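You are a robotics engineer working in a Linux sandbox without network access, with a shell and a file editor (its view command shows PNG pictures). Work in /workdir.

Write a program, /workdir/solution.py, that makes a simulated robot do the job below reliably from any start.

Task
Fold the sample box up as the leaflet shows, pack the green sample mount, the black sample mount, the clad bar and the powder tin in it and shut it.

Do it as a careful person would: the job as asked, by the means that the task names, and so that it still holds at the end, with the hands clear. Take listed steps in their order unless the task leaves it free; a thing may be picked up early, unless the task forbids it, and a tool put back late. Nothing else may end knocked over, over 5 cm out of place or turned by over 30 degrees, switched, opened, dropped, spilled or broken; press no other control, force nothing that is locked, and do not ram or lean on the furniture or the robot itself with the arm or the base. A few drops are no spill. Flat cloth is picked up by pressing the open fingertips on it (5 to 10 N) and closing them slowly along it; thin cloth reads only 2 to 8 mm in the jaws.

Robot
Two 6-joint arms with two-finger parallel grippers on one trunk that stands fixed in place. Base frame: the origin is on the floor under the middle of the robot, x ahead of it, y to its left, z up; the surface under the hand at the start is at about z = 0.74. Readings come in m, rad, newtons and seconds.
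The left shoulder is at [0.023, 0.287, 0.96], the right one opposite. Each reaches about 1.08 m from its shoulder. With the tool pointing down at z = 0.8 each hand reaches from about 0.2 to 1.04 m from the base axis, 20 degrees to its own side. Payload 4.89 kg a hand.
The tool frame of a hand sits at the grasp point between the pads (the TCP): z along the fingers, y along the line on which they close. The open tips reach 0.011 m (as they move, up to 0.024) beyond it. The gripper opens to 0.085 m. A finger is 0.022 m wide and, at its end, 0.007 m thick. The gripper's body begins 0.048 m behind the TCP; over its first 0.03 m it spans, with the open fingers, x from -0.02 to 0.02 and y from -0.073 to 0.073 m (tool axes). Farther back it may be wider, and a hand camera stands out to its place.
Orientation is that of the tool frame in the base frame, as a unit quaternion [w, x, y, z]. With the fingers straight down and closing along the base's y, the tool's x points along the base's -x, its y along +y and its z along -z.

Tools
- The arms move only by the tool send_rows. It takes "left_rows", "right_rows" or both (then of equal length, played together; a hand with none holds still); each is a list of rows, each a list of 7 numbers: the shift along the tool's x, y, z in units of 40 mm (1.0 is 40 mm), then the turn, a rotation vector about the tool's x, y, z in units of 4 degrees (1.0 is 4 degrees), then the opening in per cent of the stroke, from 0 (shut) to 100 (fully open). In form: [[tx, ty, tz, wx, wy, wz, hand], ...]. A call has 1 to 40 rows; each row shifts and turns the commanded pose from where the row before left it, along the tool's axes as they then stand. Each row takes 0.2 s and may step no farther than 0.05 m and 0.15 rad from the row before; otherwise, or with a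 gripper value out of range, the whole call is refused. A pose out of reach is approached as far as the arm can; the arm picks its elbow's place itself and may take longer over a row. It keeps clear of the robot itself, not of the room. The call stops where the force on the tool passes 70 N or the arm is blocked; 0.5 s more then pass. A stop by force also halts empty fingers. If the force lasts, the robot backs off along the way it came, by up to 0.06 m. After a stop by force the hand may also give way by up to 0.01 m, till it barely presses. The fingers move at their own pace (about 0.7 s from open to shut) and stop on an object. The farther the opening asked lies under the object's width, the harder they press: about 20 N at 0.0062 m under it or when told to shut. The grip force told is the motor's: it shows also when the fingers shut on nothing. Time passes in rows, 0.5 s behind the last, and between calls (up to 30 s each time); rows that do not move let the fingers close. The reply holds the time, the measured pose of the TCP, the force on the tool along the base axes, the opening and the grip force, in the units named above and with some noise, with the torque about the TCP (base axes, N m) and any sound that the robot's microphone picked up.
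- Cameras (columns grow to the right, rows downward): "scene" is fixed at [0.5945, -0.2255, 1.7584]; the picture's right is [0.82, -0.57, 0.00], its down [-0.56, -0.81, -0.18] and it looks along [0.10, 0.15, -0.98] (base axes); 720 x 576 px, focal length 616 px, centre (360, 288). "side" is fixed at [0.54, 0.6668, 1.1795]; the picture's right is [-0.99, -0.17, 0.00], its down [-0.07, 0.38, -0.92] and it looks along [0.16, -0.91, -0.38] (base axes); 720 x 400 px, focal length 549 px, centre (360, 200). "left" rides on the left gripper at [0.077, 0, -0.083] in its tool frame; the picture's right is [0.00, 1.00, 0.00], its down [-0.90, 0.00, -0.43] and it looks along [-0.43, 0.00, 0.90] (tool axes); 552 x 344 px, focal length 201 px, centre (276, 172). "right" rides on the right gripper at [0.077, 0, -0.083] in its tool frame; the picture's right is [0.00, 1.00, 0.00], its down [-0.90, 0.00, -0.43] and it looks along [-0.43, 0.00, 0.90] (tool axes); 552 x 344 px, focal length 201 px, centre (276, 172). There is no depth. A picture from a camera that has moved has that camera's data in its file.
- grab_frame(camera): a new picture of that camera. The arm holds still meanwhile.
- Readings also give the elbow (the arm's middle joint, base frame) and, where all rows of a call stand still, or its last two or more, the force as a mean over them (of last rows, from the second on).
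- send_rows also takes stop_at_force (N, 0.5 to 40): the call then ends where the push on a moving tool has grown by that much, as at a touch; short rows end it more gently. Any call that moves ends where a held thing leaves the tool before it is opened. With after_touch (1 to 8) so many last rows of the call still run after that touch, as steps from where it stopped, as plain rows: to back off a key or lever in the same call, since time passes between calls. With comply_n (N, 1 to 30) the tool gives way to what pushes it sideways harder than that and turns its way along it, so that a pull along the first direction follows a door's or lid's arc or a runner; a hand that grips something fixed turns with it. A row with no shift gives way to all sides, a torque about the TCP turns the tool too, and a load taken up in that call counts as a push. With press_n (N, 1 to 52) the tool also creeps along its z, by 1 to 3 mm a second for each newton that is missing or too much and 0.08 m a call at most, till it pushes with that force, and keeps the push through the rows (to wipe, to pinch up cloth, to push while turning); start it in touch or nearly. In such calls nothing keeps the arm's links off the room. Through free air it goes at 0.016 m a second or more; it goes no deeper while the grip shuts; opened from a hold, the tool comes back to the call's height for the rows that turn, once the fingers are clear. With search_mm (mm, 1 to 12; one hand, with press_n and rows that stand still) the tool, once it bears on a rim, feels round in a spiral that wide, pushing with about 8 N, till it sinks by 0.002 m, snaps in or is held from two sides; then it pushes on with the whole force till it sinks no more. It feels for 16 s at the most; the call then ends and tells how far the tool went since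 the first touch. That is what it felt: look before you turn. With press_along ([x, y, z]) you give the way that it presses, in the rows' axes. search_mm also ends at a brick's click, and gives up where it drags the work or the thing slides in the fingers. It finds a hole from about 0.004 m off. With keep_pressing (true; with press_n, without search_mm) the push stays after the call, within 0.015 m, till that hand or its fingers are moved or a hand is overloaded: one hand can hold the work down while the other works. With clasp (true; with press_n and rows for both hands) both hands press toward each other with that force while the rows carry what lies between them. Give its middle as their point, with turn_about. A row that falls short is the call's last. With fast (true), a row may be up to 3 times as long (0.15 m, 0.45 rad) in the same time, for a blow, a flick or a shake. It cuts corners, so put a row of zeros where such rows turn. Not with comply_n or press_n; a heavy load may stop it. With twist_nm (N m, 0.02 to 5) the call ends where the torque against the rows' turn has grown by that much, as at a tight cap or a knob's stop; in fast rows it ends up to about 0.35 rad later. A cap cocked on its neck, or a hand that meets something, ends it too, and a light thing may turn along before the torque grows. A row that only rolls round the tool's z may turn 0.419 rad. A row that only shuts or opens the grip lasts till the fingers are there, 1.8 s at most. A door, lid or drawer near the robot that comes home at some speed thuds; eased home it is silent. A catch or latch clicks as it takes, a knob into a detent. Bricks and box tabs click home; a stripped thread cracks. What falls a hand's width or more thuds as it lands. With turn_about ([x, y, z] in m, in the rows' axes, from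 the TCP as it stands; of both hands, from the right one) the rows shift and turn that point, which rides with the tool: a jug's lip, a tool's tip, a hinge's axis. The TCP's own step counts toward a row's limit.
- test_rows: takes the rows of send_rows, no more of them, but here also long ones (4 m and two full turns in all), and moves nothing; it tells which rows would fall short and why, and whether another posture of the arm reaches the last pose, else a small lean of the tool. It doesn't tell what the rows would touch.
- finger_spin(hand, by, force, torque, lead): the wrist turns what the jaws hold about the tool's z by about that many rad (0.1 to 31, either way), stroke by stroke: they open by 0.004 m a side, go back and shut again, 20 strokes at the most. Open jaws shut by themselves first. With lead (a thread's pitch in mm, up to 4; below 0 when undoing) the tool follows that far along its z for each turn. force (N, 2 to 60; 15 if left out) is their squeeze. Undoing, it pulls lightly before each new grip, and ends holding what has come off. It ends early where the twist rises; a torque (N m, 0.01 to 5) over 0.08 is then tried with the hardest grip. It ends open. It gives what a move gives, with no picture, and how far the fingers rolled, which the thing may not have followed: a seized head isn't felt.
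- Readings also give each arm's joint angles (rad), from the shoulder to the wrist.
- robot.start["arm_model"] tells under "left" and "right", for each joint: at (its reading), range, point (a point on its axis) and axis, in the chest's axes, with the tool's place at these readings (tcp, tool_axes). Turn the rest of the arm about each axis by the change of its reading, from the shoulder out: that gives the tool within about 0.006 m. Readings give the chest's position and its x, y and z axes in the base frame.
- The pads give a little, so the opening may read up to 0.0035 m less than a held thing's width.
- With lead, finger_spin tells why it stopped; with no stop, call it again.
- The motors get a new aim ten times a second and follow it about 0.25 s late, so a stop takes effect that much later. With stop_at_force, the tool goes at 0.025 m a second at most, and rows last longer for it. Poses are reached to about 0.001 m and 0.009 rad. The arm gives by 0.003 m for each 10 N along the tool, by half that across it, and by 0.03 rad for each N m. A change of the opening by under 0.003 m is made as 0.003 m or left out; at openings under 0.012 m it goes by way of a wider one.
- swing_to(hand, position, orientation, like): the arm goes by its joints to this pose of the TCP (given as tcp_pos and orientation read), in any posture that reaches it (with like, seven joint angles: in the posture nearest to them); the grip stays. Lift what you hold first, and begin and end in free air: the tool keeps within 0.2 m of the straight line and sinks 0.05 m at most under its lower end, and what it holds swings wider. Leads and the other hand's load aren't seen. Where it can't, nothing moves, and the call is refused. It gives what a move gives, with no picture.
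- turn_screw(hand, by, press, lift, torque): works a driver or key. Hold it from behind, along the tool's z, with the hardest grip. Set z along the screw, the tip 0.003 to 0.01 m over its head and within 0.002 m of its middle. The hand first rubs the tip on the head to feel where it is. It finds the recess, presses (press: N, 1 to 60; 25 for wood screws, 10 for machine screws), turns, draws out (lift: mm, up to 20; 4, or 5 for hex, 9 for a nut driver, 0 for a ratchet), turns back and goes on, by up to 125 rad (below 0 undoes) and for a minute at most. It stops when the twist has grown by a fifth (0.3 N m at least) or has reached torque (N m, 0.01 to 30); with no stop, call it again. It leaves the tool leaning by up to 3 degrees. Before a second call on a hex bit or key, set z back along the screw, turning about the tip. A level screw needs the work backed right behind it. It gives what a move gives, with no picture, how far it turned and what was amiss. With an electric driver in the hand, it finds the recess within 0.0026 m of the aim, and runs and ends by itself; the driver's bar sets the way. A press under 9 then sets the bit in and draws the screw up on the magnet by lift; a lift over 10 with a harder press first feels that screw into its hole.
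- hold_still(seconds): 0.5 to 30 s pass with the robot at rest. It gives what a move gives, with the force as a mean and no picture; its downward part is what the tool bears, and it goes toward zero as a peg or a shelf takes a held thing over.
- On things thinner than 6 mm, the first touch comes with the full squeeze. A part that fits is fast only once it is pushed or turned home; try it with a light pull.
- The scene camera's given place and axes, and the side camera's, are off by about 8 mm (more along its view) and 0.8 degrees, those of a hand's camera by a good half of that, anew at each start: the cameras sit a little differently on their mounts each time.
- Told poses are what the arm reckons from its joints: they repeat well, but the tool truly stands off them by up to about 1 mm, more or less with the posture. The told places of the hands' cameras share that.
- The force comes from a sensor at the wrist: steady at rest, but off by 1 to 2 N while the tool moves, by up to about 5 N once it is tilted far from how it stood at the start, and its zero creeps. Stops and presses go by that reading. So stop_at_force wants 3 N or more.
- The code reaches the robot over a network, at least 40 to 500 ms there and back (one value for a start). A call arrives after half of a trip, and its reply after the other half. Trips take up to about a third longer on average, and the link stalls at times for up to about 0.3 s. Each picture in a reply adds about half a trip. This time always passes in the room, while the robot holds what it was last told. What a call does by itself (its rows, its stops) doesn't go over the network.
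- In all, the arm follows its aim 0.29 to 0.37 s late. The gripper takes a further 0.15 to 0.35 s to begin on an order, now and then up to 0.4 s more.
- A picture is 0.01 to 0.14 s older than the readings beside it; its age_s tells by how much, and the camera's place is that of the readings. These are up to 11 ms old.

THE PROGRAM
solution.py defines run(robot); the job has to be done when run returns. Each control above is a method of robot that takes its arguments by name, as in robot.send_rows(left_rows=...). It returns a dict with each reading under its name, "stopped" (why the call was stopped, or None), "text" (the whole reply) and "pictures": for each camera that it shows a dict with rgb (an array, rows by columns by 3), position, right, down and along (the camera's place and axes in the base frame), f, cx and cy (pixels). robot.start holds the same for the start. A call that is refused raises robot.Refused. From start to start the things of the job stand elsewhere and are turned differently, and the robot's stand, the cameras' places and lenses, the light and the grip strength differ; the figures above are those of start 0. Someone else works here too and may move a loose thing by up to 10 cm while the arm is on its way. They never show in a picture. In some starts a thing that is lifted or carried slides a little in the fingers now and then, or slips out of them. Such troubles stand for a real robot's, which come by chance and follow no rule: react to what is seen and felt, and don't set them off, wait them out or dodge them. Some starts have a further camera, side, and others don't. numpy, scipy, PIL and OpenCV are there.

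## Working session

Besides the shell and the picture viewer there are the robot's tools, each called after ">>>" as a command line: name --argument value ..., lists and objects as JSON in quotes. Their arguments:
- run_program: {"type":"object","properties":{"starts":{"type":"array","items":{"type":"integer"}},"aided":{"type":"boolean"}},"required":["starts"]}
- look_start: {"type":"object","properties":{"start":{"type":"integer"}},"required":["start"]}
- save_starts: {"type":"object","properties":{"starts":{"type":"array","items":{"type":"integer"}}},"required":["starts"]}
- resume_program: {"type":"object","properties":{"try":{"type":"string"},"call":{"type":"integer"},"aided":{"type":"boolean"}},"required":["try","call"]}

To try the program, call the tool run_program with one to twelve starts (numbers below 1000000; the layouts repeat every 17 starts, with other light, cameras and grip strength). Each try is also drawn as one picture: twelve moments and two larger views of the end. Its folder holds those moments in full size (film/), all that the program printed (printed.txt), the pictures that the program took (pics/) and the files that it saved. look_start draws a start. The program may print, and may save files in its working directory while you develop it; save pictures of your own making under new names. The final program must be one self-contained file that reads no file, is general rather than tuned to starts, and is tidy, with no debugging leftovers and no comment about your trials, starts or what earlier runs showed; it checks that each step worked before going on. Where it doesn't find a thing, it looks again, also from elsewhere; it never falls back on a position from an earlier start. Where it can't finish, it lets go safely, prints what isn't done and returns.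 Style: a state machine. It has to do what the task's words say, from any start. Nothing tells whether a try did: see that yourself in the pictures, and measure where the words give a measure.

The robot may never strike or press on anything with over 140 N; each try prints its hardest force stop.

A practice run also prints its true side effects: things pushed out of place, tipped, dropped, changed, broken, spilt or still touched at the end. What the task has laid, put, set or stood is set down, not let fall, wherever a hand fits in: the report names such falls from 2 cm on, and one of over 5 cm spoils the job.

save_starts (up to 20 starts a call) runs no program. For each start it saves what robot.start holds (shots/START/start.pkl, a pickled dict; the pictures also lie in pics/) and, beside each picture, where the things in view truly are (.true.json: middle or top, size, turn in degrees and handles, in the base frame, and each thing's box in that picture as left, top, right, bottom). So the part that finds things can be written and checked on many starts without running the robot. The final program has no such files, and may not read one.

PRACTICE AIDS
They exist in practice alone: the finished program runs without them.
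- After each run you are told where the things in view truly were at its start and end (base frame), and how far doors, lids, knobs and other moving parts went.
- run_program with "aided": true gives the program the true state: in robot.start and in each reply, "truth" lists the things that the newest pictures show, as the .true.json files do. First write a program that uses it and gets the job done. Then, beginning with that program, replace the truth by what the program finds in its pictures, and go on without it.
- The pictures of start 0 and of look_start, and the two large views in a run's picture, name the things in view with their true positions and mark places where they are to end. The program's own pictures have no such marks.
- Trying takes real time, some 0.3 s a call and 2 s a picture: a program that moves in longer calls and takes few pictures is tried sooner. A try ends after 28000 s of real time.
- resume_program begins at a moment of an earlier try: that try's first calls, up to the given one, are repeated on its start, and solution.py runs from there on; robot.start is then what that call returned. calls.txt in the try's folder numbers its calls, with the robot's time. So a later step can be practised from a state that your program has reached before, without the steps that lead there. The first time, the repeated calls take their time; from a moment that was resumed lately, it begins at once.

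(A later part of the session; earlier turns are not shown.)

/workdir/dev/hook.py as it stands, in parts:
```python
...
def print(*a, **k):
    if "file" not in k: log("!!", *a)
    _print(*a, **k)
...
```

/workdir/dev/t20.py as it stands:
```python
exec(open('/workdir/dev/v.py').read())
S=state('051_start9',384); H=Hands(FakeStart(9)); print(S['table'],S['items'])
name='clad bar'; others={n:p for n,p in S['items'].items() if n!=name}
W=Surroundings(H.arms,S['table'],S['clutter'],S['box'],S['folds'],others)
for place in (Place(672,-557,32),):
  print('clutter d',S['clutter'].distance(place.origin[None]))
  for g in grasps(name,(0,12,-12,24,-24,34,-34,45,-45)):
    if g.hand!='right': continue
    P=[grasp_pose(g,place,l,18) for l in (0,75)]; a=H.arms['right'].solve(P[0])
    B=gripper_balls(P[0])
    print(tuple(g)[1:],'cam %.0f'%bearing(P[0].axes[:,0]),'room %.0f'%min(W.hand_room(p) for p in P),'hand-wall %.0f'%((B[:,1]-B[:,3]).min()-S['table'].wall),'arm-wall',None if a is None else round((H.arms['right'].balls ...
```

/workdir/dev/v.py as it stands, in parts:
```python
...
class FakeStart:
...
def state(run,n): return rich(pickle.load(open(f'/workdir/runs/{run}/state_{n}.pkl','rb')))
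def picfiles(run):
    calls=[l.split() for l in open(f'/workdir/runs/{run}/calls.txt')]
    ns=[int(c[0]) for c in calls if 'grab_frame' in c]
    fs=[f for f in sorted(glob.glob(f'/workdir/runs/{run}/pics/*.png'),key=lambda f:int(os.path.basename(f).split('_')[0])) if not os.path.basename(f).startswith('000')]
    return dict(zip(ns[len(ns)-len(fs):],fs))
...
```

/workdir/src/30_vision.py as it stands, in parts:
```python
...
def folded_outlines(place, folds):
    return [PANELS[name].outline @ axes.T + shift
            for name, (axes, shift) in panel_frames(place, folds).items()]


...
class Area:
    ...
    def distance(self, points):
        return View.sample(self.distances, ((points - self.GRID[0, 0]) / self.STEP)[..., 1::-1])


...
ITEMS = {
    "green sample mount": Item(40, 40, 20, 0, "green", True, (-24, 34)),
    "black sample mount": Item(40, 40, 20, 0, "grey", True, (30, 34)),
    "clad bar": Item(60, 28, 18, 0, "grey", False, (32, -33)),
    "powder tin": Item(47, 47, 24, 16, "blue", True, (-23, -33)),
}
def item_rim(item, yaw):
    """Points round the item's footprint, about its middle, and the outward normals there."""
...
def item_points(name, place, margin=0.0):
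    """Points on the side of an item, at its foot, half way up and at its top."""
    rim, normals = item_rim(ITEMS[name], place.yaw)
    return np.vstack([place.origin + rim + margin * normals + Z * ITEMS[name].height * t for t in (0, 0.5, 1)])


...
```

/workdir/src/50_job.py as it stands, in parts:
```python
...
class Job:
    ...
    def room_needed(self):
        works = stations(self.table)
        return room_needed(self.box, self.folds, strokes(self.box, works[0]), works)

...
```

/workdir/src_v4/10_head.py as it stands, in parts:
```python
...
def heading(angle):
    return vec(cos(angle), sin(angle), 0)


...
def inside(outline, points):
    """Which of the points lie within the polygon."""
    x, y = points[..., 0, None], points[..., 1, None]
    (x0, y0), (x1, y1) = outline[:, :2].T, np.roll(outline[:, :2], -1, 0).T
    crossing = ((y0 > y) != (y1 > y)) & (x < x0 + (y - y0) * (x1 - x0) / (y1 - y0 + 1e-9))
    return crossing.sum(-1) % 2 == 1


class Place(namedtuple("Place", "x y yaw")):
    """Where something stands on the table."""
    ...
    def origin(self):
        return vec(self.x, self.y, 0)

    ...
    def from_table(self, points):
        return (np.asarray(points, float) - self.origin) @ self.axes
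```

```bash
cd /workdir && python3 dev/t20.py; ls runs/051_start9/pics | tail -5; grep -n "items#\|^== " runs/051_start9/log.txt | cut -c1-200 | sed -n 1,60p
```

```text
Table(front=np.float64(499.0), wall=np.float64(-588.0), line=np.float64(84.0)) {'green sample mount': Place(x=np.float64(570.9761631390505), y=np.float64(-111.95272581625855), yaw=np.float64(2.7513537042317937)), 'powder tin': Place(x=np.float64(596.5), y=np.float64(-376.0), yaw=0), 'black sample mount': Place(x=np.float64(624.9139147819511), y=np.float64(-109.36063250991847), yaw=np.float64(2.7513537042317937)), 'clad bar': Place(x=np.float64(672.0), y=np.float64(-557.0), yaw=np.float64(32.0))}
clutter d [33.6]
(28, 0, 0) cam 32 room -12 hand-wall -30 arm-wall -97
(28, 0, 12) cam 32 room -6 hand-wall -20 arm-wall -79
(28, 0, -12) cam 32 room -13 hand-wall -39 arm-wall -115
(28, 0, 24) cam 32 room -2 hand-wall -11 arm-wall -60
(28, 0, -24) cam 32 room -14 hand-wall -48 arm-wall -130
(28, 0, 34) cam 32 room 1 hand-wall -4 arm-wall -46
(28, 0, -34) cam 32 room -15 hand-wall -62 arm-wall -140
(28, 0, 45) cam 32 room 2 hand-wall 1 arm-wall -32
(28, 0, -45) cam 32 room -20 hand-wall -76 arm-wall -149
(28, 180, 0) cam -148 room -12 hand-wall -34 arm-wall -97
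(28, 180, 12) cam -148 room -13 hand-wall -45 arm-wall -115
(28, 180, -12) cam -148 room -6 hand-wall -20 arm-wall -79
(28, 180, 24) cam -148 room -14 hand-wall -55 arm-wall -130
(28, 180, -24) cam -148 room -2 hand-wall -11 arm-wall -60
(28, 180, 34) cam -148 room -17 hand-wall -62 arm-wall -140
(28, 180, -34) cam -148 room 1 hand-wall -4 arm-wall -46
(28, 180, 45) cam -148 room -24 hand-wall -76 arm-wall -149
(28, 180, -45) cam -148 room 2 hand-wall 1 arm-wall -32
(60, 90, 0) cam 122 room -8 hand-wall -16 arm-wall -97
(60, 90, 12) cam 122 room -0 hand-wall -5 arm-wall -60
(60, 90, -12) cam 122 room -11 hand-wall -40 arm-wall -137
(60, 90, 24) cam 122 room 2 hand-wall 2 arm-wall -25
(60, 90, -24) cam 122 room -13 hand-wall -69 arm-wall -178
(60, 90, 34) cam 122 room 4 hand-wall 4 arm-wall 1
(60, 90, -34) cam 122 room -15 hand-wall -92 arm-wall -211
(60, 90, 45) cam 122 room 6 hand-wall 6 arm-wall 26
(60, 90, -45) cam 122 room -22 hand-wall -113 arm-wall -247
(60, 270, 0) cam -58 room -8 hand-wall -58 arm-wall -97
(60, 270, 12) cam -58 room -11 hand-wall -76 arm-wall -137
(60, 270, -12) cam -58 room -0 hand-wall -38 arm-wall -60
(60, 270, 24) cam -58 room -13 hand-wall -90 arm-wall -178
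(60, 270, -24) cam -58 room 2 hand-wall -15 arm-wall -25
(60, 270, 34) cam -58 room -19 hand-wall -99 arm-wall -212
(60, 270, -34) cam -58 room 4 hand-wall 4 arm-wall 1
(60, 270, 45) cam -58 room -24 hand-wall -113 arm-wall -247
(60, 270, -45) cam -58 room 6 hand-wall 6 arm-wall 26
486_left.png
487_right.json
487_right.png
488_scene.json
488_scene.png
1:== after #0 next ('survey',) box None cpu 1 true 
9:   items#13 scene green [682.5 134.5   0. ] miss 2.1 powde [ 596.5 -376.     0. ] miss 1.5 clad  [ 634. -490.   34.] miss 3.2 black [721.   16.5   0. ] miss 1.1
11:== after #13 next ('park', 'black sample mount') box [ 662.9 -183.6  -29.7] cpu 8 true 
14:   items#15 scene green [682.5 134.5   0. ] miss 2.1 powde [ 596.5 -376.     0. ] miss 1.5 clad  [ 634. -490.   34.] miss 3.2 black [721.   16.5   0. ] miss 1.1
25:== after #25 next ('place', 'crease', 'right side') box [ 662.9 -183.6  -29.8] cpu 9 true 
37:== after #41 next ('crease', 'right side') box [ 605.9 -149.     2.3] cpu 10 true 
62:== after #71 next ('crease', 'left side') box [ 606.5 -148.3    2.2] cpu 17 true rfe:-20 rs:88 rbe:-20 lbe:1
88:== after #102 next ('turn_ears', 'left') box [ 604.7 -148.6    2.4] cpu 22 true rfe:-19 rs:88 rbe:-19 ls:88 lfe:-17 lbe:-17
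104:== after #121 next ('turn_ears', 'right') box [ 604.6 -148.6    2.4] cpu 27 true rfe:-19 rs:88 rbe:-19 ls:88 lfe:89 lbe:89
128:== after #150 next ('roll_front',) box [ 603.2 -147.7    2.4] cpu 33 true rfe:90 rs:89 rbe:90 ls:88 lfe:89 lbe:89
140:== after #165 next ('lock_front',) box [ 603.6 -147.7    2.5] cpu 38 true rfe:89 rs:89 iw:28 wt:57 fw:52 rbe:90 ls:88 lfe:88 lbe:89
180:== after #208 next ('crease', 'right wing') box [ 603.3 -147.4    2.3] cpu 40 true rfe:90 rs:90 iw:88 wt:91 fw:89 bw:1 rbe:90 ls:89 lfe:90 lbe:89
203:== after #236 next ('bend', 'back wall') box [ 601.8 -147.1    2.9] cpu 42 true rfe:90 rs:90 iw:88 wt:91 fw:89 rbe:90 ls:89 lfe:90 lbe:89 lw:1 rw:40
227:== after #265 next ('bend', 'right wing') box [ 597.9 -145.3    3.4] cpu 48 true rfe:90 rs:90 iw:88 wt:91 fw:89 rbe:90 ls:89 lfe:90 lbe:89 lw:1 rw:40 l:25
247:== after #290 next ('bend', 'left wing') box [ 597.1 -144.6    3.2] cpu 55 true rfe:90 rs:90 iw:88 wt:91 fw:89 bw:47 rbe:90 ls:89 lfe:90 lbe:89 lw:1 rw:66 l:25
267:== after #315 next ('bend', 'flap') box [ 596.4 -145.3    2.8] cpu 64 true rfe:90 rs:90 iw:88 wt:91 fw:89 bw:47 rbe:90 ls:89 lfe:90 lbe:89 lw:66 rw:66 l:25
287:== after #340 next ('pack', 'green sample mount') box [ 596.1 -144.6    2.8] cpu 73 true rfe:90 rs:90 iw:88 wt:91 fw:89 bw:46 rbe:90 ls:89 lfe:90 lbe:89 lw:66 rw:66 l:22 lf:66
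291:   items#343 scene green [682.5 134.5   0. ] miss 2.1 powde [ 596.5 -376.     0. ] miss 1.5 clad  [ 634. -490.   34.] miss 3.2 black [642.5  60.5   0. ] miss 1.6
302:== after #353 next ('pack', 'black sample mount') box [ 596.5 -144.6    2.8] cpu 75 true rfe:90 rs:90 iw:88 wt:91 fw:89 bw:34 rbe:90 ls:89 lfe:90 lbe:89 lw:66 rw:66 l:22 lf:66
306:   items#355 scene green [ 570.9 -111.9    2.9] miss 0.1 powde [ 596.5 -376.     0. ] miss 1.5 clad  [ 634. -490.   34.] miss 3.2 black [642.5  60.5   0. ] miss 1.6
317:== after #365 next ('pack', 'clad bar') box [ 596.6 -144.7    2.9] cpu 78 true rfe:90 rs:90 iw:88 wt:91 fw:89 bw:34 rbe:90 ls:89 lfe:90 lbe:89 lw:66 rw:66 l:22 lf:66
322:   items#368 scene green [ 570.9 -111.9    2.8] miss 0.1 powde [ 596.5 -376.     0. ] miss 1.5 clad  [ 634. -490.   34.] miss 3.2 black [ 624.9 -109.2    2.8] miss 0.3
326:   items#370 scene green [ 570.9 -111.9    2.8] miss 0.1 powde [ 596.5 -376.     0. ] miss 1.5 clad  [ 634. -490.   34.] miss 3.2 black [ 624.9 -109.2    2.8] miss 0.3
339:   items#384 scene green [ 571.  -112.     2.8] miss 0.1 powde [ 596.5 -376.     0. ] miss 1.5 black [ 624.9 -109.4    2.8] miss 0.4 clad  [ 672. -557.   32.] miss 3.2
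340:== after #384 next ('pack', 'clad bar') box [ 596.6 -144.8    2.8] cpu 85 true rfe:90 rs:90 iw:88 wt:91 fw:89 bw:34 rbe:90 ls:89 lfe:90 lbe:89 lw:66 rw:66 l:22 lf:66
344:   items#386 scene green [ 570.9 -111.9    2.8] miss 0.1 powde [ 596.5 -376.     0. ] miss 1.5 black [ 624.9 -109.3    2.8] miss 0.3 clad  [ 672. -557.   32.] miss 3.2
348:   items#388 scene green [ 570.9 -111.9    2.8] miss 0.1 powde [ 596.5 -376.     0. ] miss 1.5 black [ 624.9 -109.3    2.8] miss 0.3 clad  [ 672. -557.   32.] miss 3.2
355:   items#396 scene green [ 570.7 -111.9    2.8] miss 0.3 powde [ 596.5 -376.     0. ] miss 1.5 black [ 624.7 -109.3    2.8] miss 0.5 clad  [ 672. -557.   32.] miss 3.2
356:== after #396 next ('pack', 'clad bar') box [ 596.3 -144.7    2.8] cpu 92 true rfe:90 rs:90 iw:88 wt:91 fw:89 bw:34 rbe:90 ls:89 lfe:90 lbe:89 lw:66 rw:66 l:22 lf:66
359:   items#398 scene green [ 571.  -111.8    2.8] miss 0.2 powde [ 596.5 -376.     0. ] miss 1.5 black [ 624.9 -109.2    2.8] miss 0.2 clad  [ 672. -557.   32.] miss 3.2
363:   items#400 scene green [ 570.9 -111.9    2.8] miss 0.1 powde [ 596.5 -376.     0. ] miss 1.5 black [ 624.9 -109.3    2.8] miss 0.3 clad  [ 672. -557.   32.] miss 3.2
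370:   items#408 scene green [ 570.8 -112.     2.7] miss 0.2 powde [ 596.5 -376.     0. ] miss 1.5 black [ 624.8 -109.4    2.7] miss 0.5 clad  [ 672. -557.   32.] miss 3.2
371:== after #408 next ('pack', 'clad bar') box [ 596.4 -144.8    2.7] cpu 97 true rfe:90 rs:90 iw:88 wt:91 fw:89 bw:34 rbe:90 ls:89 lfe:90 lbe:89 lw:66 rw:66 l:22 lf:66
374:   items#410 scene green [ 571.  -111.8    2.8] miss 0.2 powde [ 596.5 -376.     0. ] miss 1.5 black [ 624.9 -109.2    2.8] miss 0.2 clad  [ 672. -557.   32.] miss 3.2
378:   items#412 scene green [ 570.9 -111.9    2.8] miss 0.1 powde [ 596.5 -376.     0. ] miss 1.5 black [ 624.9 -109.3    2.8] miss 0.3 clad  [ 672. -557.   32.] miss 3.2
385:   items#420 scene green [ 570.7 -111.9    2.8] miss 0.3 powde [ 596.5 -376.     0. ] miss 1.5 black [ 624.7 -109.3    2.8] miss 0.4 clad  [ 672. -557.   32.] miss 3.2
386:== after #420 next ('pack', 'clad bar') box [ 596.4 -144.7    2.8] cpu 101 true rfe:90 rs:90 iw:88 wt:91 fw:89 bw:34 rbe:90 ls:89 lfe:90 lbe:89 lw:66 rw:66 l:22 lf:66
389:   items#422 scene green [ 571.  -111.8    2.8] miss 0.2 powde [ 596.5 -376.     0. ] miss 1.5 black [ 624.9 -109.2    2.8] miss 0.2 clad  [ 672. -557.   32.] miss 3.2
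393:   items#424 scene green [ 571.  -111.9    2.8] miss 0.1 powde [ 596.5 -376.     0. ] miss 1.5 black [ 624.9 -109.2    2.8] miss 0.3 clad  [ 672. -557.   32.] miss 3.2
400:   items#432 scene green [ 570.5 -111.8    2.7] miss 0.5 powde [ 596.5 -376.     0. ] miss 1.5 black [ 624.5 -109.2    2.7] miss 0.6 clad  [ 672. -557.   32.] miss 3.2
401:== after #432 next ('pack', 'clad bar') box [ 596.1 -144.6    2.7] cpu 105 true rfe:90 rs:90 iw:88 wt:91 fw:89 bw:34 rbe:90 ls:89 lfe:90 lbe:89 lw:66 rw:66 l:22 lf:66
404:   items#434 scene green [ 571.  -111.8    2.8] miss 0.2 powde [ 596.5 -376.     0. ] miss 1.5 black [ 624.9 -109.2    2.8] miss 0.2 clad  [ 672. -557.   32.] miss 3.2
408:   items#436 scene green [ 570.9 -111.9    2.8] miss 0.1 powde [ 596.5 -376.     0. ] miss 1.5 black [ 624.9 -109.2    2.8] miss 0.3 clad  [ 672. -557.   32.] miss 3.2
415:   items#444 scene green [ 570.6 -111.9    2.7] miss 0.4 powde [ 596.5 -376.     0. ] miss 1.5 black [ 624.6 -109.3    2.7] miss 0.5 clad  [ 672. -557.   32.] miss 3.2
416:== after #444 next ('pack', 'clad bar') box [ 596.2 -144.7    2.7] cpu 110 true rfe:90 rs:90 iw:88 wt:91 fw:89 bw:34 rbe:90 ls:89 lfe:90 lbe:89 lw:66 rw:66 l:22 lf:66
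419:   items#446 scene green [ 571.  -111.8    2.8] miss 0.2 powde [ 596.5 -376.     0. ] miss 1.5 black [ 624.9 -109.2    2.8] miss 0.2 clad  [ 672. -557.   32.] miss 3.2
423:   items#448 scene green [ 570.9 -111.9    2.8] miss 0.1 powde [ 596.5 -376.     0. ] miss 1.5 black [ 624.9 -109.2    2.8] miss 0.3 clad  [ 672. -557.   32.] miss 3.2
430:   items#456 scene green [ 570.6 -111.9    2.7] miss 0.4 powde [ 596.5 -376.     0. ] miss 1.5 black [ 624.5 -109.3    2.7] miss 0.6 clad  [ 672. -557.   32.] miss 3.2
431:== after #456 next ('pack', 'clad bar') box [ 596.2 -144.7    2.7] cpu 115 true rfe:90 rs:90 iw:88 wt:91 fw:89 bw:34 rbe:90 ls:89 lfe:90 lbe:89 lw:66 rw:66 l:22 lf:66
```

```bash
cd /workdir && python3 - <<'E'
exec(open('dev/v.py').read())
P=picfiles('051_start9'); im=cv2.imread(P[386]); cv2.imwrite('pics/a.png',cv2.resize(im,None,fx=1.5,fy=1.5,interpolation=cv2.INTER_CUBIC))
# item displacements by someone in all runs
import re
E
cat truth_summary.py | head -30; grep -h -i "moved\|someone" runs/04[0-9]_*/printed.txt runs/05*/printed.txt | head
```

```text
import json,glob,pickle
for s in range(17):
    th={}
    for f in glob.glob(f'shots/{s}/pics/*.true.json'):
        for t in json.load(open(f))['things']: th[t['name']]=t
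    d=pickle.load(open(f'shots/{s}/start.pkl','rb'))
    print(s,list(d['pictures']),d['left_tcp_pos'],d['right_tcp_pos'],d['chest position'])
    for n in ['sample box','sample box inside','green sample mount','black sample mount','clad bar','powder tin']:
        t=th.get(n)
        if t: print('   ',n,t.get('centre',t.get('top')),t['size'],t['yaw'])
    print('    others',[n for n in th if 'sample' not in n and n not in('clad bar','powder tin')])
    if s==0 or s==1:
        for n,t in th.items():
            if 'moves' in t: print('   ',t)
```

View /workdir/pics/a.png

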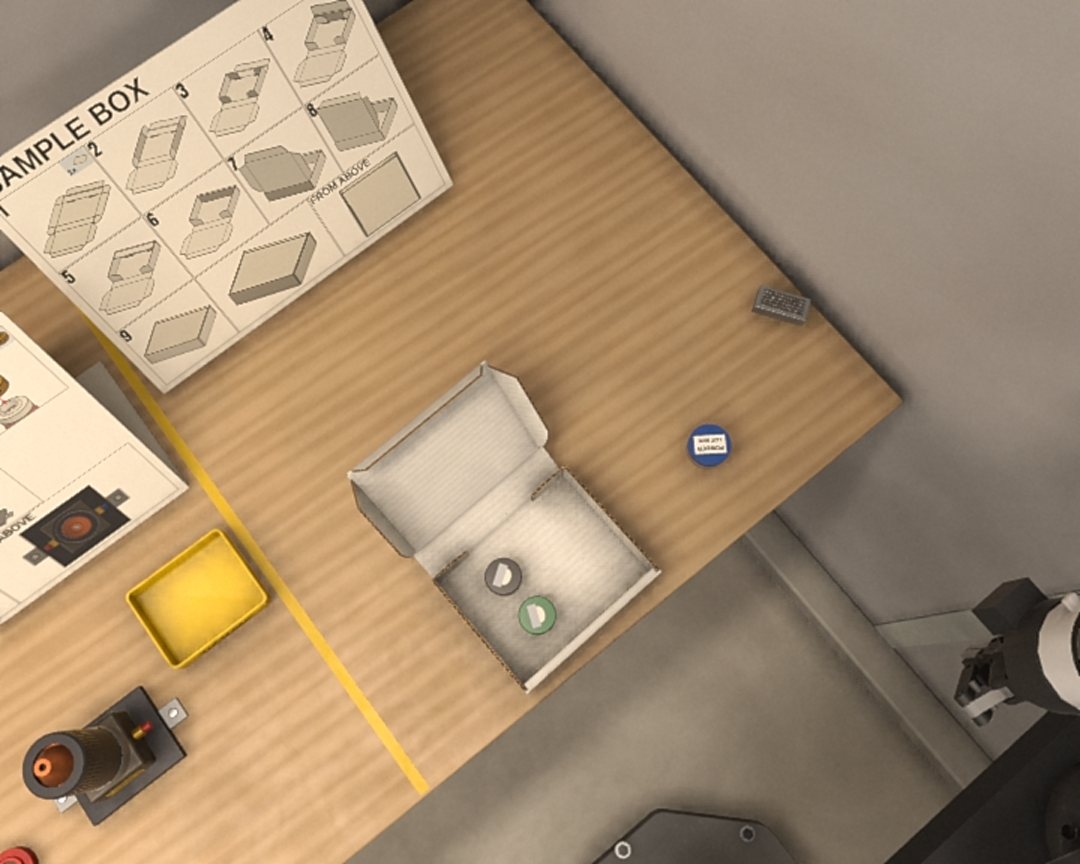

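```bash
cd /workdir && for r in runs/04[0-9]_* runs/05*; do [ -f $r/log.txt ] && echo "$r $(grep -m1 "next ('pack'" $r/log.txt | cut -c1-60) | $(grep -m1 "next ('park'" $r/log.txt | cut -c1-60)"; done; cat dev/dry.py
```

```text
runs/040_start13  | == after #13 next ('park', 'green sample mount') box [ 711.5
runs/040_start2 == after #372 next ('pack', 'green sample mount') box [ 643. | == after #13 next ('park', 'black sample mount') box [ 756.8
runs/040_start4 == after #444 next ('pack', 'green sample mount') box [ 523. | == after #13 next ('park', 'clad bar') box [ 663.9 -212.   1
runs/040_start8 == after #349 next ('pack', 'green sample mount') box [ 507. | 
runs/042_start0 == after #323 next ('pack', 'green sample mount') box [ 587. | 
runs/042_start1 == after #329 next ('pack', 'green sample mount') box [ 588. | == after #13 next ('park', 'black sample mount') box [ 729.3
runs/042_start11 == after #358 next ('pack', 'green sample mount') box [ 509. | == after #13 next ('park', 'powder tin') box [ 578.1 -286.6 
runs/042_start13 == after #354 next ('pack', 'green sample mount') box [ 588. | == after #13 next ('park', 'green sample mount') box [ 711.5
runs/042_start15  | == after #13 next ('park', 'green sample mount') box [ 731. 
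runs/042_start3  | == after #13 next ('park', 'black sample mount') box [ 735.1
runs/042_start4 == after #453 next ('pack', 'green sample mount') box [ 516. | == after #13 next ('park', 'clad bar') box [ 663.9 -212.   1
runs/042_start9 == after #353 next ('pack', 'green sample mount') box [ 593. | == after #13 next ('park', 'black sample mount') box [ 662.8
runs/043_start20  | == after #13 next ('park', 'black sample mount') box [ 735.5
runs/043_start22 == after #319 next ('pack', 'green sample mount') box [ 592. | == after #13 next ('park', 'black sample mount') box [ 685.6
runs/043_start23 == after #309 next ('pack', 'green sample mount') box [ 596. | == after #13 next ('park', 'black sample mount') box [ 661.7
runs/043_start24  | == after #13 next ('park', 'clad bar') box [ 619.1 -108.   -
runs/043_start27 == after #336 next ('pack', 'green sample mount') box [ 510. | == after #13 next ('park', 'green sample mount') box [ 612. 
runs/043_start29 == after #298 next ('pack', 'green sample mount') box [ 523. | 
runs/043_start31 == after #341 next ('pack', 'green sample mount') box [ 570. | == after #13 next ('park', 'black sample mount') box [ 665.6
runs/043_start33 == after #354 next ('pack', 'green sample mount') box [ 598. | 
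runs/044_start20  | 
runs/045_start21 == after #434 next ('pack', 'green sample mount') box [ 524. | == after #13 next ('park', 'clad bar') box [ 664.9 -211.4  1
runs/045_start24  | == after #13 next ('park', 'clad bar') box [ 619.1 -108.   -
runs/045_start25 == after #301 next ('pack', 'green sample mount') box [ 514. | 
runs/045_start26 == after #447 next ('pack', 'green sample mount') box [ 598. | == after #13 next ('park', 'black sample mount') box [ 663.7
runs/045_start32 == after #349 next ('pack', 'green sample mount') box [ 644. | == after #13 next ('park', 'green sample mount') box [ 730.7
runs/045_start37 == after #356 next ('pack', 'green sample mount') box [ 640. | == after #13 next ('park', 'black sample mount') box [ 735.2
runs/046_start14  | == after #13 next ('park', 'black sample mount') box [ 665.4
runs/046_start2  | == after #13 next ('park', 'black sample mount') box [ 756.7
runs/046_start24  | == after #13 next ('park', 'clad bar') box [ 619.2 -108.1  -
runs/046_start26  | == after #13 next ('park', 'black sample mount') box [ 663.6
runs/046_start4  | == after #13 next ('park', 'clad bar') box [ 663.9 -212.   1
runs/046_start5  | == after #13 next ('park', 'black sample mount') box [ 684.8
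runs/048_start25 == after #329 next ('pack', 'green sample mount') box [ 518. | 
runs/049_start25 == after #330 next ('pack', 'green sample mount') box [ 518. | 
runs/050_start25  | 
runs/051_start0 == after #341 next ('pack', 'green sample mount') box [ 597. | 
runs/051_start10 == after #349 next ('pack', 'green sample mount') box [ 521. | == after #13 next ('park', 'green sample mount') box [ 612.6
runs/051_start15 == after #438 next ('pack', 'green sample mount') box [ 640. | == after #13 next ('park', 'green sample mount') box [ 731. 
runs/051_start3 == after #379 next ('pack', 'green sample mount') box [ 639. | == after #13 next ('park', 'black sample mount') box [ 735. 
runs/051_start4 == after #428 next ('pack', 'green sample mount') box [ 515. | == after #13 next ('park', 'clad bar') box [ 663.9 -212.   1
runs/051_start9 == after #340 next ('pack', 'green sample mount') box [ 596. | == after #13 next ('park', 'black sample mount') box [ 662.9
exec(open('/workdir/dev/v.py').read())
import inspect
class Mock:
    class Refused(Exception): pass
    def __init__(s,i):
        s.start=FakeStart(i).start; H=Hands(s); s.P=dict(H.aim); s.arms=H.arms; s.F={h:0 for h in HANDS}; s.t=0; s.worst={}; s.q={h:s.arms[h].zero for h in HANDS}; s.B={h:H.balls(h) for h in HANDS}
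    def give(s,h): a=s.P[h].axes; return a@(Hands.GIVE*(a.T@(Z*s.F[h])))
    def note(s,k,v):
        key=(s.job.state,k); s.worst[key]=min(s.worst.get(key,1e9),v)
    def rep(s,stop=None):
        r={'stopped':stop,'text':'heard: click, click','clock':s.t}; fn=[f.function for f in inspect.stack(0)[:9]]
        for h in HANDS:
            p=s.P[h]; x,y,z,w=Rotation.from_matrix(p.axes).as_quat(); o=p.opening+(10 if 'carry' in fn else 3 if 'bend' in fn else 0)
            r.update({h+'_tcp_pos':(p.point+s.give(h)+TABLE_TOP)/1000,h+'_orientation':[w,x,y,z],h+'_opening':o/1000,h+'_contact_force':[0,0,s.F[h]]})
        return r
    def hold_still(s,seconds): s.t+=seconds+.5; return s.rep()
    def send_rows(s,left_rows=None,right_rows=None,**k):
        R={h:r for h,r in (('left',left_rows),('right',right_rows)) if r}; n=len(list(R.values())[0]); feel='feel' in [f.function for f in inspect.stack(0)[:6]]
        for j in range(n):
            for h in R:
                r=np.array(R[h][j])*(0.5 if feel else 1); p=s.P[h]; assert np.linalg.norm(r[:3])*40<=50 and np.linalg.norm(r[3:6])*4<=8.59
                s.P[h]=Pose(p.point+p.axes@r[:3]*40,p.axes@Rotation.from_rotvec(np.radians(r[3:6]*4)).as_matrix(),R[h][j][6]*STROKE/100)
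                g=s.give(h); s.F[h]=k.get('press_n',0)
                if s.F[h]: s.P[h]=s.P[h]._replace(point=s.P[h].point+g-s.give(h))
            if j%3==0 or j==n-1:
                for h in R:
                    p=s.P[h]._replace(point=s.P[h].point+s.give(h)); q=s.arms[h].solve(p); s.note('elbow '+h[0],-1 if q is None else q[2])
                    if q is not None: s.B[h]=np.vstack([s.arms[h].balls(q),gripper_balls(p)])
                a,b=s.B['left'],s.B['right']; D=(np.linalg.norm(a[:,None,:3]-b[None,:,:3],axis=2)-a[:,None,3]-b[None,:,3]); ii,jj=np.unravel_index(D.argmin(),D.shape)
                if D.min()<8 and 'V' in os.environ: print(s.job.state,round(D.min()),ii-len(a),jj-len(b),s.job.box.from_table(a[ii,:3]).round(),s.job.box.from_table(b[jj,:3]).round())
                s.note('arms',D.min())
                s.note('wall',(b[:,1]-b[:,3]).min()-s.wall)
                s.note('stand',(np.hypot(np.linalg.norm(a[:,:2]-s.stand,axis=1).clip(35)-35,(a[:,2]-153).clip(0))-a[:,3]).min())
        s.t+=0.2*n+0.8; return s.rep('changed' if feel else None)
class Dry(Job):
    def next_state(s):
        st=Job.next_state(s); s.state=st and ' '.join(st[:1] if st[0]=='place' else st).replace(' sample mount',''); s.trace.append(s.state); return st
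    def survey(s):
        s.hands.travel(240,**REST); v=startview(s.i,'scene'); T=truth(s.i); s.box=trueplace(s.i); f=fit_box([v],search_box(v,FLAT,s.box,40,[s.box.yaw]),FLAT); v.eye+=s.box.origin-f.place.origin
        s.table=s.tb; s.items={n:Place(*from_base(T[n]['centre'])[:2],T[n]['yaw']*(n=='clad bar')) for n in ITEMS}
        s.clutter=find_clutter(v,s.table,s.box,FLAT,s.items)
    def look(s,*a,**k): return [None]
    def view(s,c): return None
    def box_in(s,v): return s.goal
    def place(s,*n): s.goal=strokes(s.box,s.station(n))[0]; Job.place(s,*n)
    def hold_front_wall(s,r):
        try: Job.hold_front_wall(s,r)
        except Trouble: pass
    def shut(s): Job.shut(s); s.done.add('shut')
    def bend(s,n):
        Job.bend(s,n); s.folds.update({'back wall':35.,'lid':20.} if n=='flap' else {'back wall':46.,'lid':24.})
    def map_table(s,v): pass
    def look_for_items(s,*a): pass
    def carry(s,name,grasp,way,*a):
        s.trace.append('[%s %d %d %d>%d,%d]'%(grasp.hand[0],grasp.width,wrap(grasp.camera+s.items[name].yaw),grasp.lean,*way[-1][:2])); return Job.carry(s,name,grasp,way,*a)
ItemFinder.near=lambda s,n,p:p
ItemFinder.__init__=lambda s,*a:None
for i in map(int,sys.argv[1:]):
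    m=Mock(i); j=m.job=Dry(m); j.i=i; j.trace=[]; c=from_base(truth(i)['outer cone']['centre']); m.stand=c[:2]; m.wall=c[1]-230-680; j.tb=Table(c[0]-230,m.wall,c[1]-230); t=time.time(); j.run()
    print(i,j.tb[:1],round(m.t),'s',round(time.time()-t),' '.join(x for x in j.trace if x and x.split()[0] not in ('survey','crease','turn_ears','roll_front','lock_front','pack','shut')))
    print('    ',{f'{k[0]}/{k[1]}':round(float(v),2 if 'elb' in k[1] else None) for k,v in m.worst.items() if v<(0.5 if 'elb' in k[1] else 15)})
```

```bash
cd /workdir && nproc && cat > dev/t21.py <<'E'
# feasibility of items displaced by "someone"
exec(open('/workdir/dev/v.py').read())
from multiprocessing import Pool
PACK={0:('051_start0',341),1:('042_start1',329),2:('040_start2',372),3:('051_start3',379),4:('051_start4',428),5:('043_start22',319),6:('043_start23',309),8:('049_start25',330),9:('051_start9',340),10:('051_start10',349),11:('042_start11',358),12:('043_start29',298),13:('042_start13',354),14:('043_start31',341),15:('051_start15',438),16:('043_start33',354)}
PARK={1:'042_start1',2:'046_start2',3:'051_start3',4:'051_start4',5:'046_start5',6:'043_start23',7:'046_start24',9:'051_start9',10:'051_start10',11:'042_start11',13:'042_start13',14:'046_start14',15:'051_start15'}
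class Off(Job):
    def overview(s): pass
    def carry(s,name,grasp,way): s.out=('pack' if s.in_box_place(way[-1]) else 'park')
    def in_box_place(s,p): return 'lock' in s.done and (np.abs(s.box.from_table(p.origin)[:2])<(74,90)).all()
    def drag(s,*a): s.out='drag'
def load(i,run,n):
    j=Off(FakeStart(i)); S=state(run,n)
    for k in ('box','table','clutter','fixtures','folds','items','done'): setattr(j,k,S[k])
    return j
def free(j,name,p):
    pts=item_points(name,p,3)[:len(item_rim(ITEMS[name],0)[0])]
    if pts[:,0].min()<j.table.front or pts[:,1].min()<j.table.wall-7: return False
    if j.clutter.distance(pts).min()<1 and pts[:,1].min()>j.table.wall+10: return False
    if any(inside(o,np.vstack([pts,p.origin[None]])).any() for o in folded_outlines(j.box,j.folds)): return False
    for n,q in j.items.items():
        if n!=name and np.linalg.norm(pts[:,None,:2]-item_points(n,q)[None,:,:2],axis=2).min()<3 or n!=name and np.linalg.norm(p.origin-q.origin)<35: return False
    return True
def one(a):
    kind,i,N=a; j=load(i,*PACK[i]) if kind=='pack' else load(i,PARK[i],13); rng=np.random.default_rng(i); out=[]; I=dict(j.items)
    room=j.room_needed()
    for name in ITEMS:
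        if kind=='park' and room.distance(item_points(name,I[name])).min()>=4: continue
        k=0
        while k<N:
            j.items=dict(I); d=heading(rng.uniform(0,360))*rng.uniform(50,100); p=Place(I[name].x+d[0],I[name].y+d[1],I[name].yaw)
            if not free(j,name,p): continue
            k+=1; j.items[name]=p; j.out=None; j.visits.clear()
            try: getattr(j,kind)(name)
            except Trouble: j.out='STUCK'
            out.append((kind,i,name,j.out,round(p.x),round(p.y),round(p.yaw),'wall',round(p.y-j.table.wall),'clut',round(float(j.clutter.distance(p.origin[None])[0])),'box',j.box.from_table(p.origin)[:2].round().tolist()))
    return out
if __name__=='__main__':
    N=int(sys.argv[1]); cv2.setNumThreads(1)
    with Pool() as P: R=sum(P.map(one,[('pack',i,N) for i in PACK]+[('park',i,N) for i in PARK],1),[])
    print(Counter((r[0],r[3]) for r in R))
    for r in R:
        if r[3] in ('STUCK',)+tuple(sys.argv[2:]): print(*r)
E
time OMP_NUM_THREADS=1 python3 dev/t21.py 8
```

```text
2multiprocessing.pool.RemoteTraceback: 
"""
Traceback (most recent call last):
  File "/workdir/dev/t21.py", line 24, in one
    kind,i,N=a; j=load(i,*PACK[i]) if kind=='pack' else load(i,PARK[i],13); rng=np.random.default_rng(i); out=[]; I=dict(j.items)
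                  ~~~~^^^^^^^^^^^^
  File "/workdir/dev/t21.py", line 13, in load
    for k in ('box','table','clutter','fixtures','folds','items','done'): setattr(j,k,S[k])
                                                                                      ~^^^
KeyError: 'fixtures'
"""

The above exception was the direct cause of the following exception:

Traceback (most recent call last):
  File "/workdir/dev/t21.py", line 39, in <module>
    with Pool() as P: R=sum(P.map(one,[('pack',i,N) for i in PACK]+[('park',i,N) for i in PARK],1),[])
                            ~~~~~^^^^^^^^^^^^^^^^^^^^^^^^^^^^^^^^^^^^^^^^^^^^^^^^^^^^^^^^^^^^^^^^^
KeyError: 'fixtures'

real	3m28.245s
user	6m46.366s
sys	0m0.356s
```

```bash
cd /workdir && sed -i "s/setattr(j,k,S\[k\])/setattr(j,k,S.get(k))/" dev/t21.py && time OMP_NUM_THREADS=1 python3 dev/t21.py 8
```

```text
Counter({('pack', 'pack'): 407, ('park', 'park'): 152, ('pack', 'park'): 98, ('pack', 'STUCK'): 7})
pack 5 powder tin STUCK 787 -559 0 wall 32 clut 32 box [180.0, -421.0]
pack 9 clad bar STUCK 653 -548 34 wall 40 clut 40 box [37.0, -406.0]
pack 9 clad bar STUCK 625 -543 34 wall 45 clut 45 box [9.0, -399.0]
pack 9 clad bar STUCK 649 -565 34 wall 23 clut 23 box [33.0, -423.0]
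pack 14 clad bar STUCK 576 -614 168 wall 22 clut 25 box [8.0, -474.0]
pack 14 clad bar STUCK 541 -611 168 wall 25 clut 28 box [-26.0, -471.0]
pack 14 clad bar STUCK 614 -615 168 wall 21 clut 24 box [47.0, -475.0]
real	4m19.600s
user	8m23.874s
sys	0m0.318s
```

```bash
cd /workdir && grep -h "   carry" runs/04*/log.txt runs/05*/log.txt | awk -F"[(,)]" '{print $5}' | sort | uniq -c; grep -H "   carry" runs/04*/log.txt runs/05*/log.txt | grep -v ", 0) " | cut -c1-130; for r in runs/04[2-9]*/ runs/051*/; do grep -h -m1 "^   table" $r/log.txt 2>/dev/null| cut -c1-36; done | sort | uniq -c | awk '{print}' | tr '\n' ' '
```

```text
      4  -12
      2  -24
      1  -34
    162  0
      8  12
      2  24
runs/040_start2/log.txt:   carry powder tin ('right', 47, 180, 12) [ 856. -454.    0.]
runs/040_start8/log.txt:   carry clad bar ('right', 28, 180, -12) [ 535. -403.   70.]
runs/042_start13/log.txt:   carry powder tin ('right', 47, 180, 12) [ 741. -403.    0.]
runs/042_start15/log.txt:   carry black sample mount ('left', 40, 180, 12) [747.  66.   0.]
runs/042_start9/log.txt:   carry clad bar ('right', 60, 90, 24) [ 680. -403.   34.]
runs/043_start22/log.txt:   carry clad bar ('right', 28, 0, 12) [ 568. -406.  141.]
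runs/043_start22/log.txt:   carry powder tin ('right', 47, 225, -24) [ 808. -406.    0.]
runs/043_start29/log.txt:   carry clad bar ('right', 28, 180, -12) [ 661. -454.   25.]
runs/043_start31/log.txt:   carry clad bar ('right', 60, 90, -24) [ 576. -451.  169.]
runs/045_start25/log.txt:   carry clad bar ('right', 28, 180, -12) [ 538. -403.   70.]
runs/045_start26/log.txt:   carry clad bar ('right', 28, 180, -34) [ 680. -403.   34.]
runs/045_start32/log.txt:   carry black sample mount ('left', 40, 180, 12) [752.  66.   0.]
runs/045_start32/log.txt:   carry clad bar ('right', 28, 0, 12) [ 856. -406.  139.]
runs/049_start25/log.txt:   carry clad bar ('right', 28, 180, -12) [ 538. -403.   70.]
runs/051_start15/log.txt:   carry black sample mount ('left', 40, 180, 12) [747.  66.   0.]
runs/051_start15/log.txt:   carry clad bar ('right', 28, 0, 12) [ 859. -406.  138.]
runs/051_start9/log.txt:   carry clad bar ('right', 60, 90, 24) [ 680. -403.   34.]
      1    table [ 394. -690.  -15.] miss [-       2    table [ 397. -588.   84.] miss [-       1    table [ 397. -588.   84.] miss [0       1    table [ 397. -588.   87.] miss [-       3    table [ 397. -636.   36.] miss [-       2    table [ 397. -690.  -15.] miss [-       1    table [ 400. -636.   36.] miss [0       1    table [ 400. -639.   36.] miss [-       1    table [ 448. -639.   36.] miss [-       1    table [ 451. -636.   36.] miss [-       1    table [ 496. -588.   84.] miss [-       1    table [ 496. -591.   84.] miss [        6    table [ 499. -588.   84.] miss [-       2    table [ 499. -588.   87.] miss [-       1    table [ 499. -591.   84.] miss [        1    table [ 499. -639.   36.] miss [-       3    table [ 544. -690.  -15.] miss [-       1    table [ 547. -639.   33.] miss [-       1    table [ 547. -639.   36.]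 miss [-       1    table [ 547. -687.  -15.] miss [-       2    table [ 550. -639.   33.] miss [- 
```

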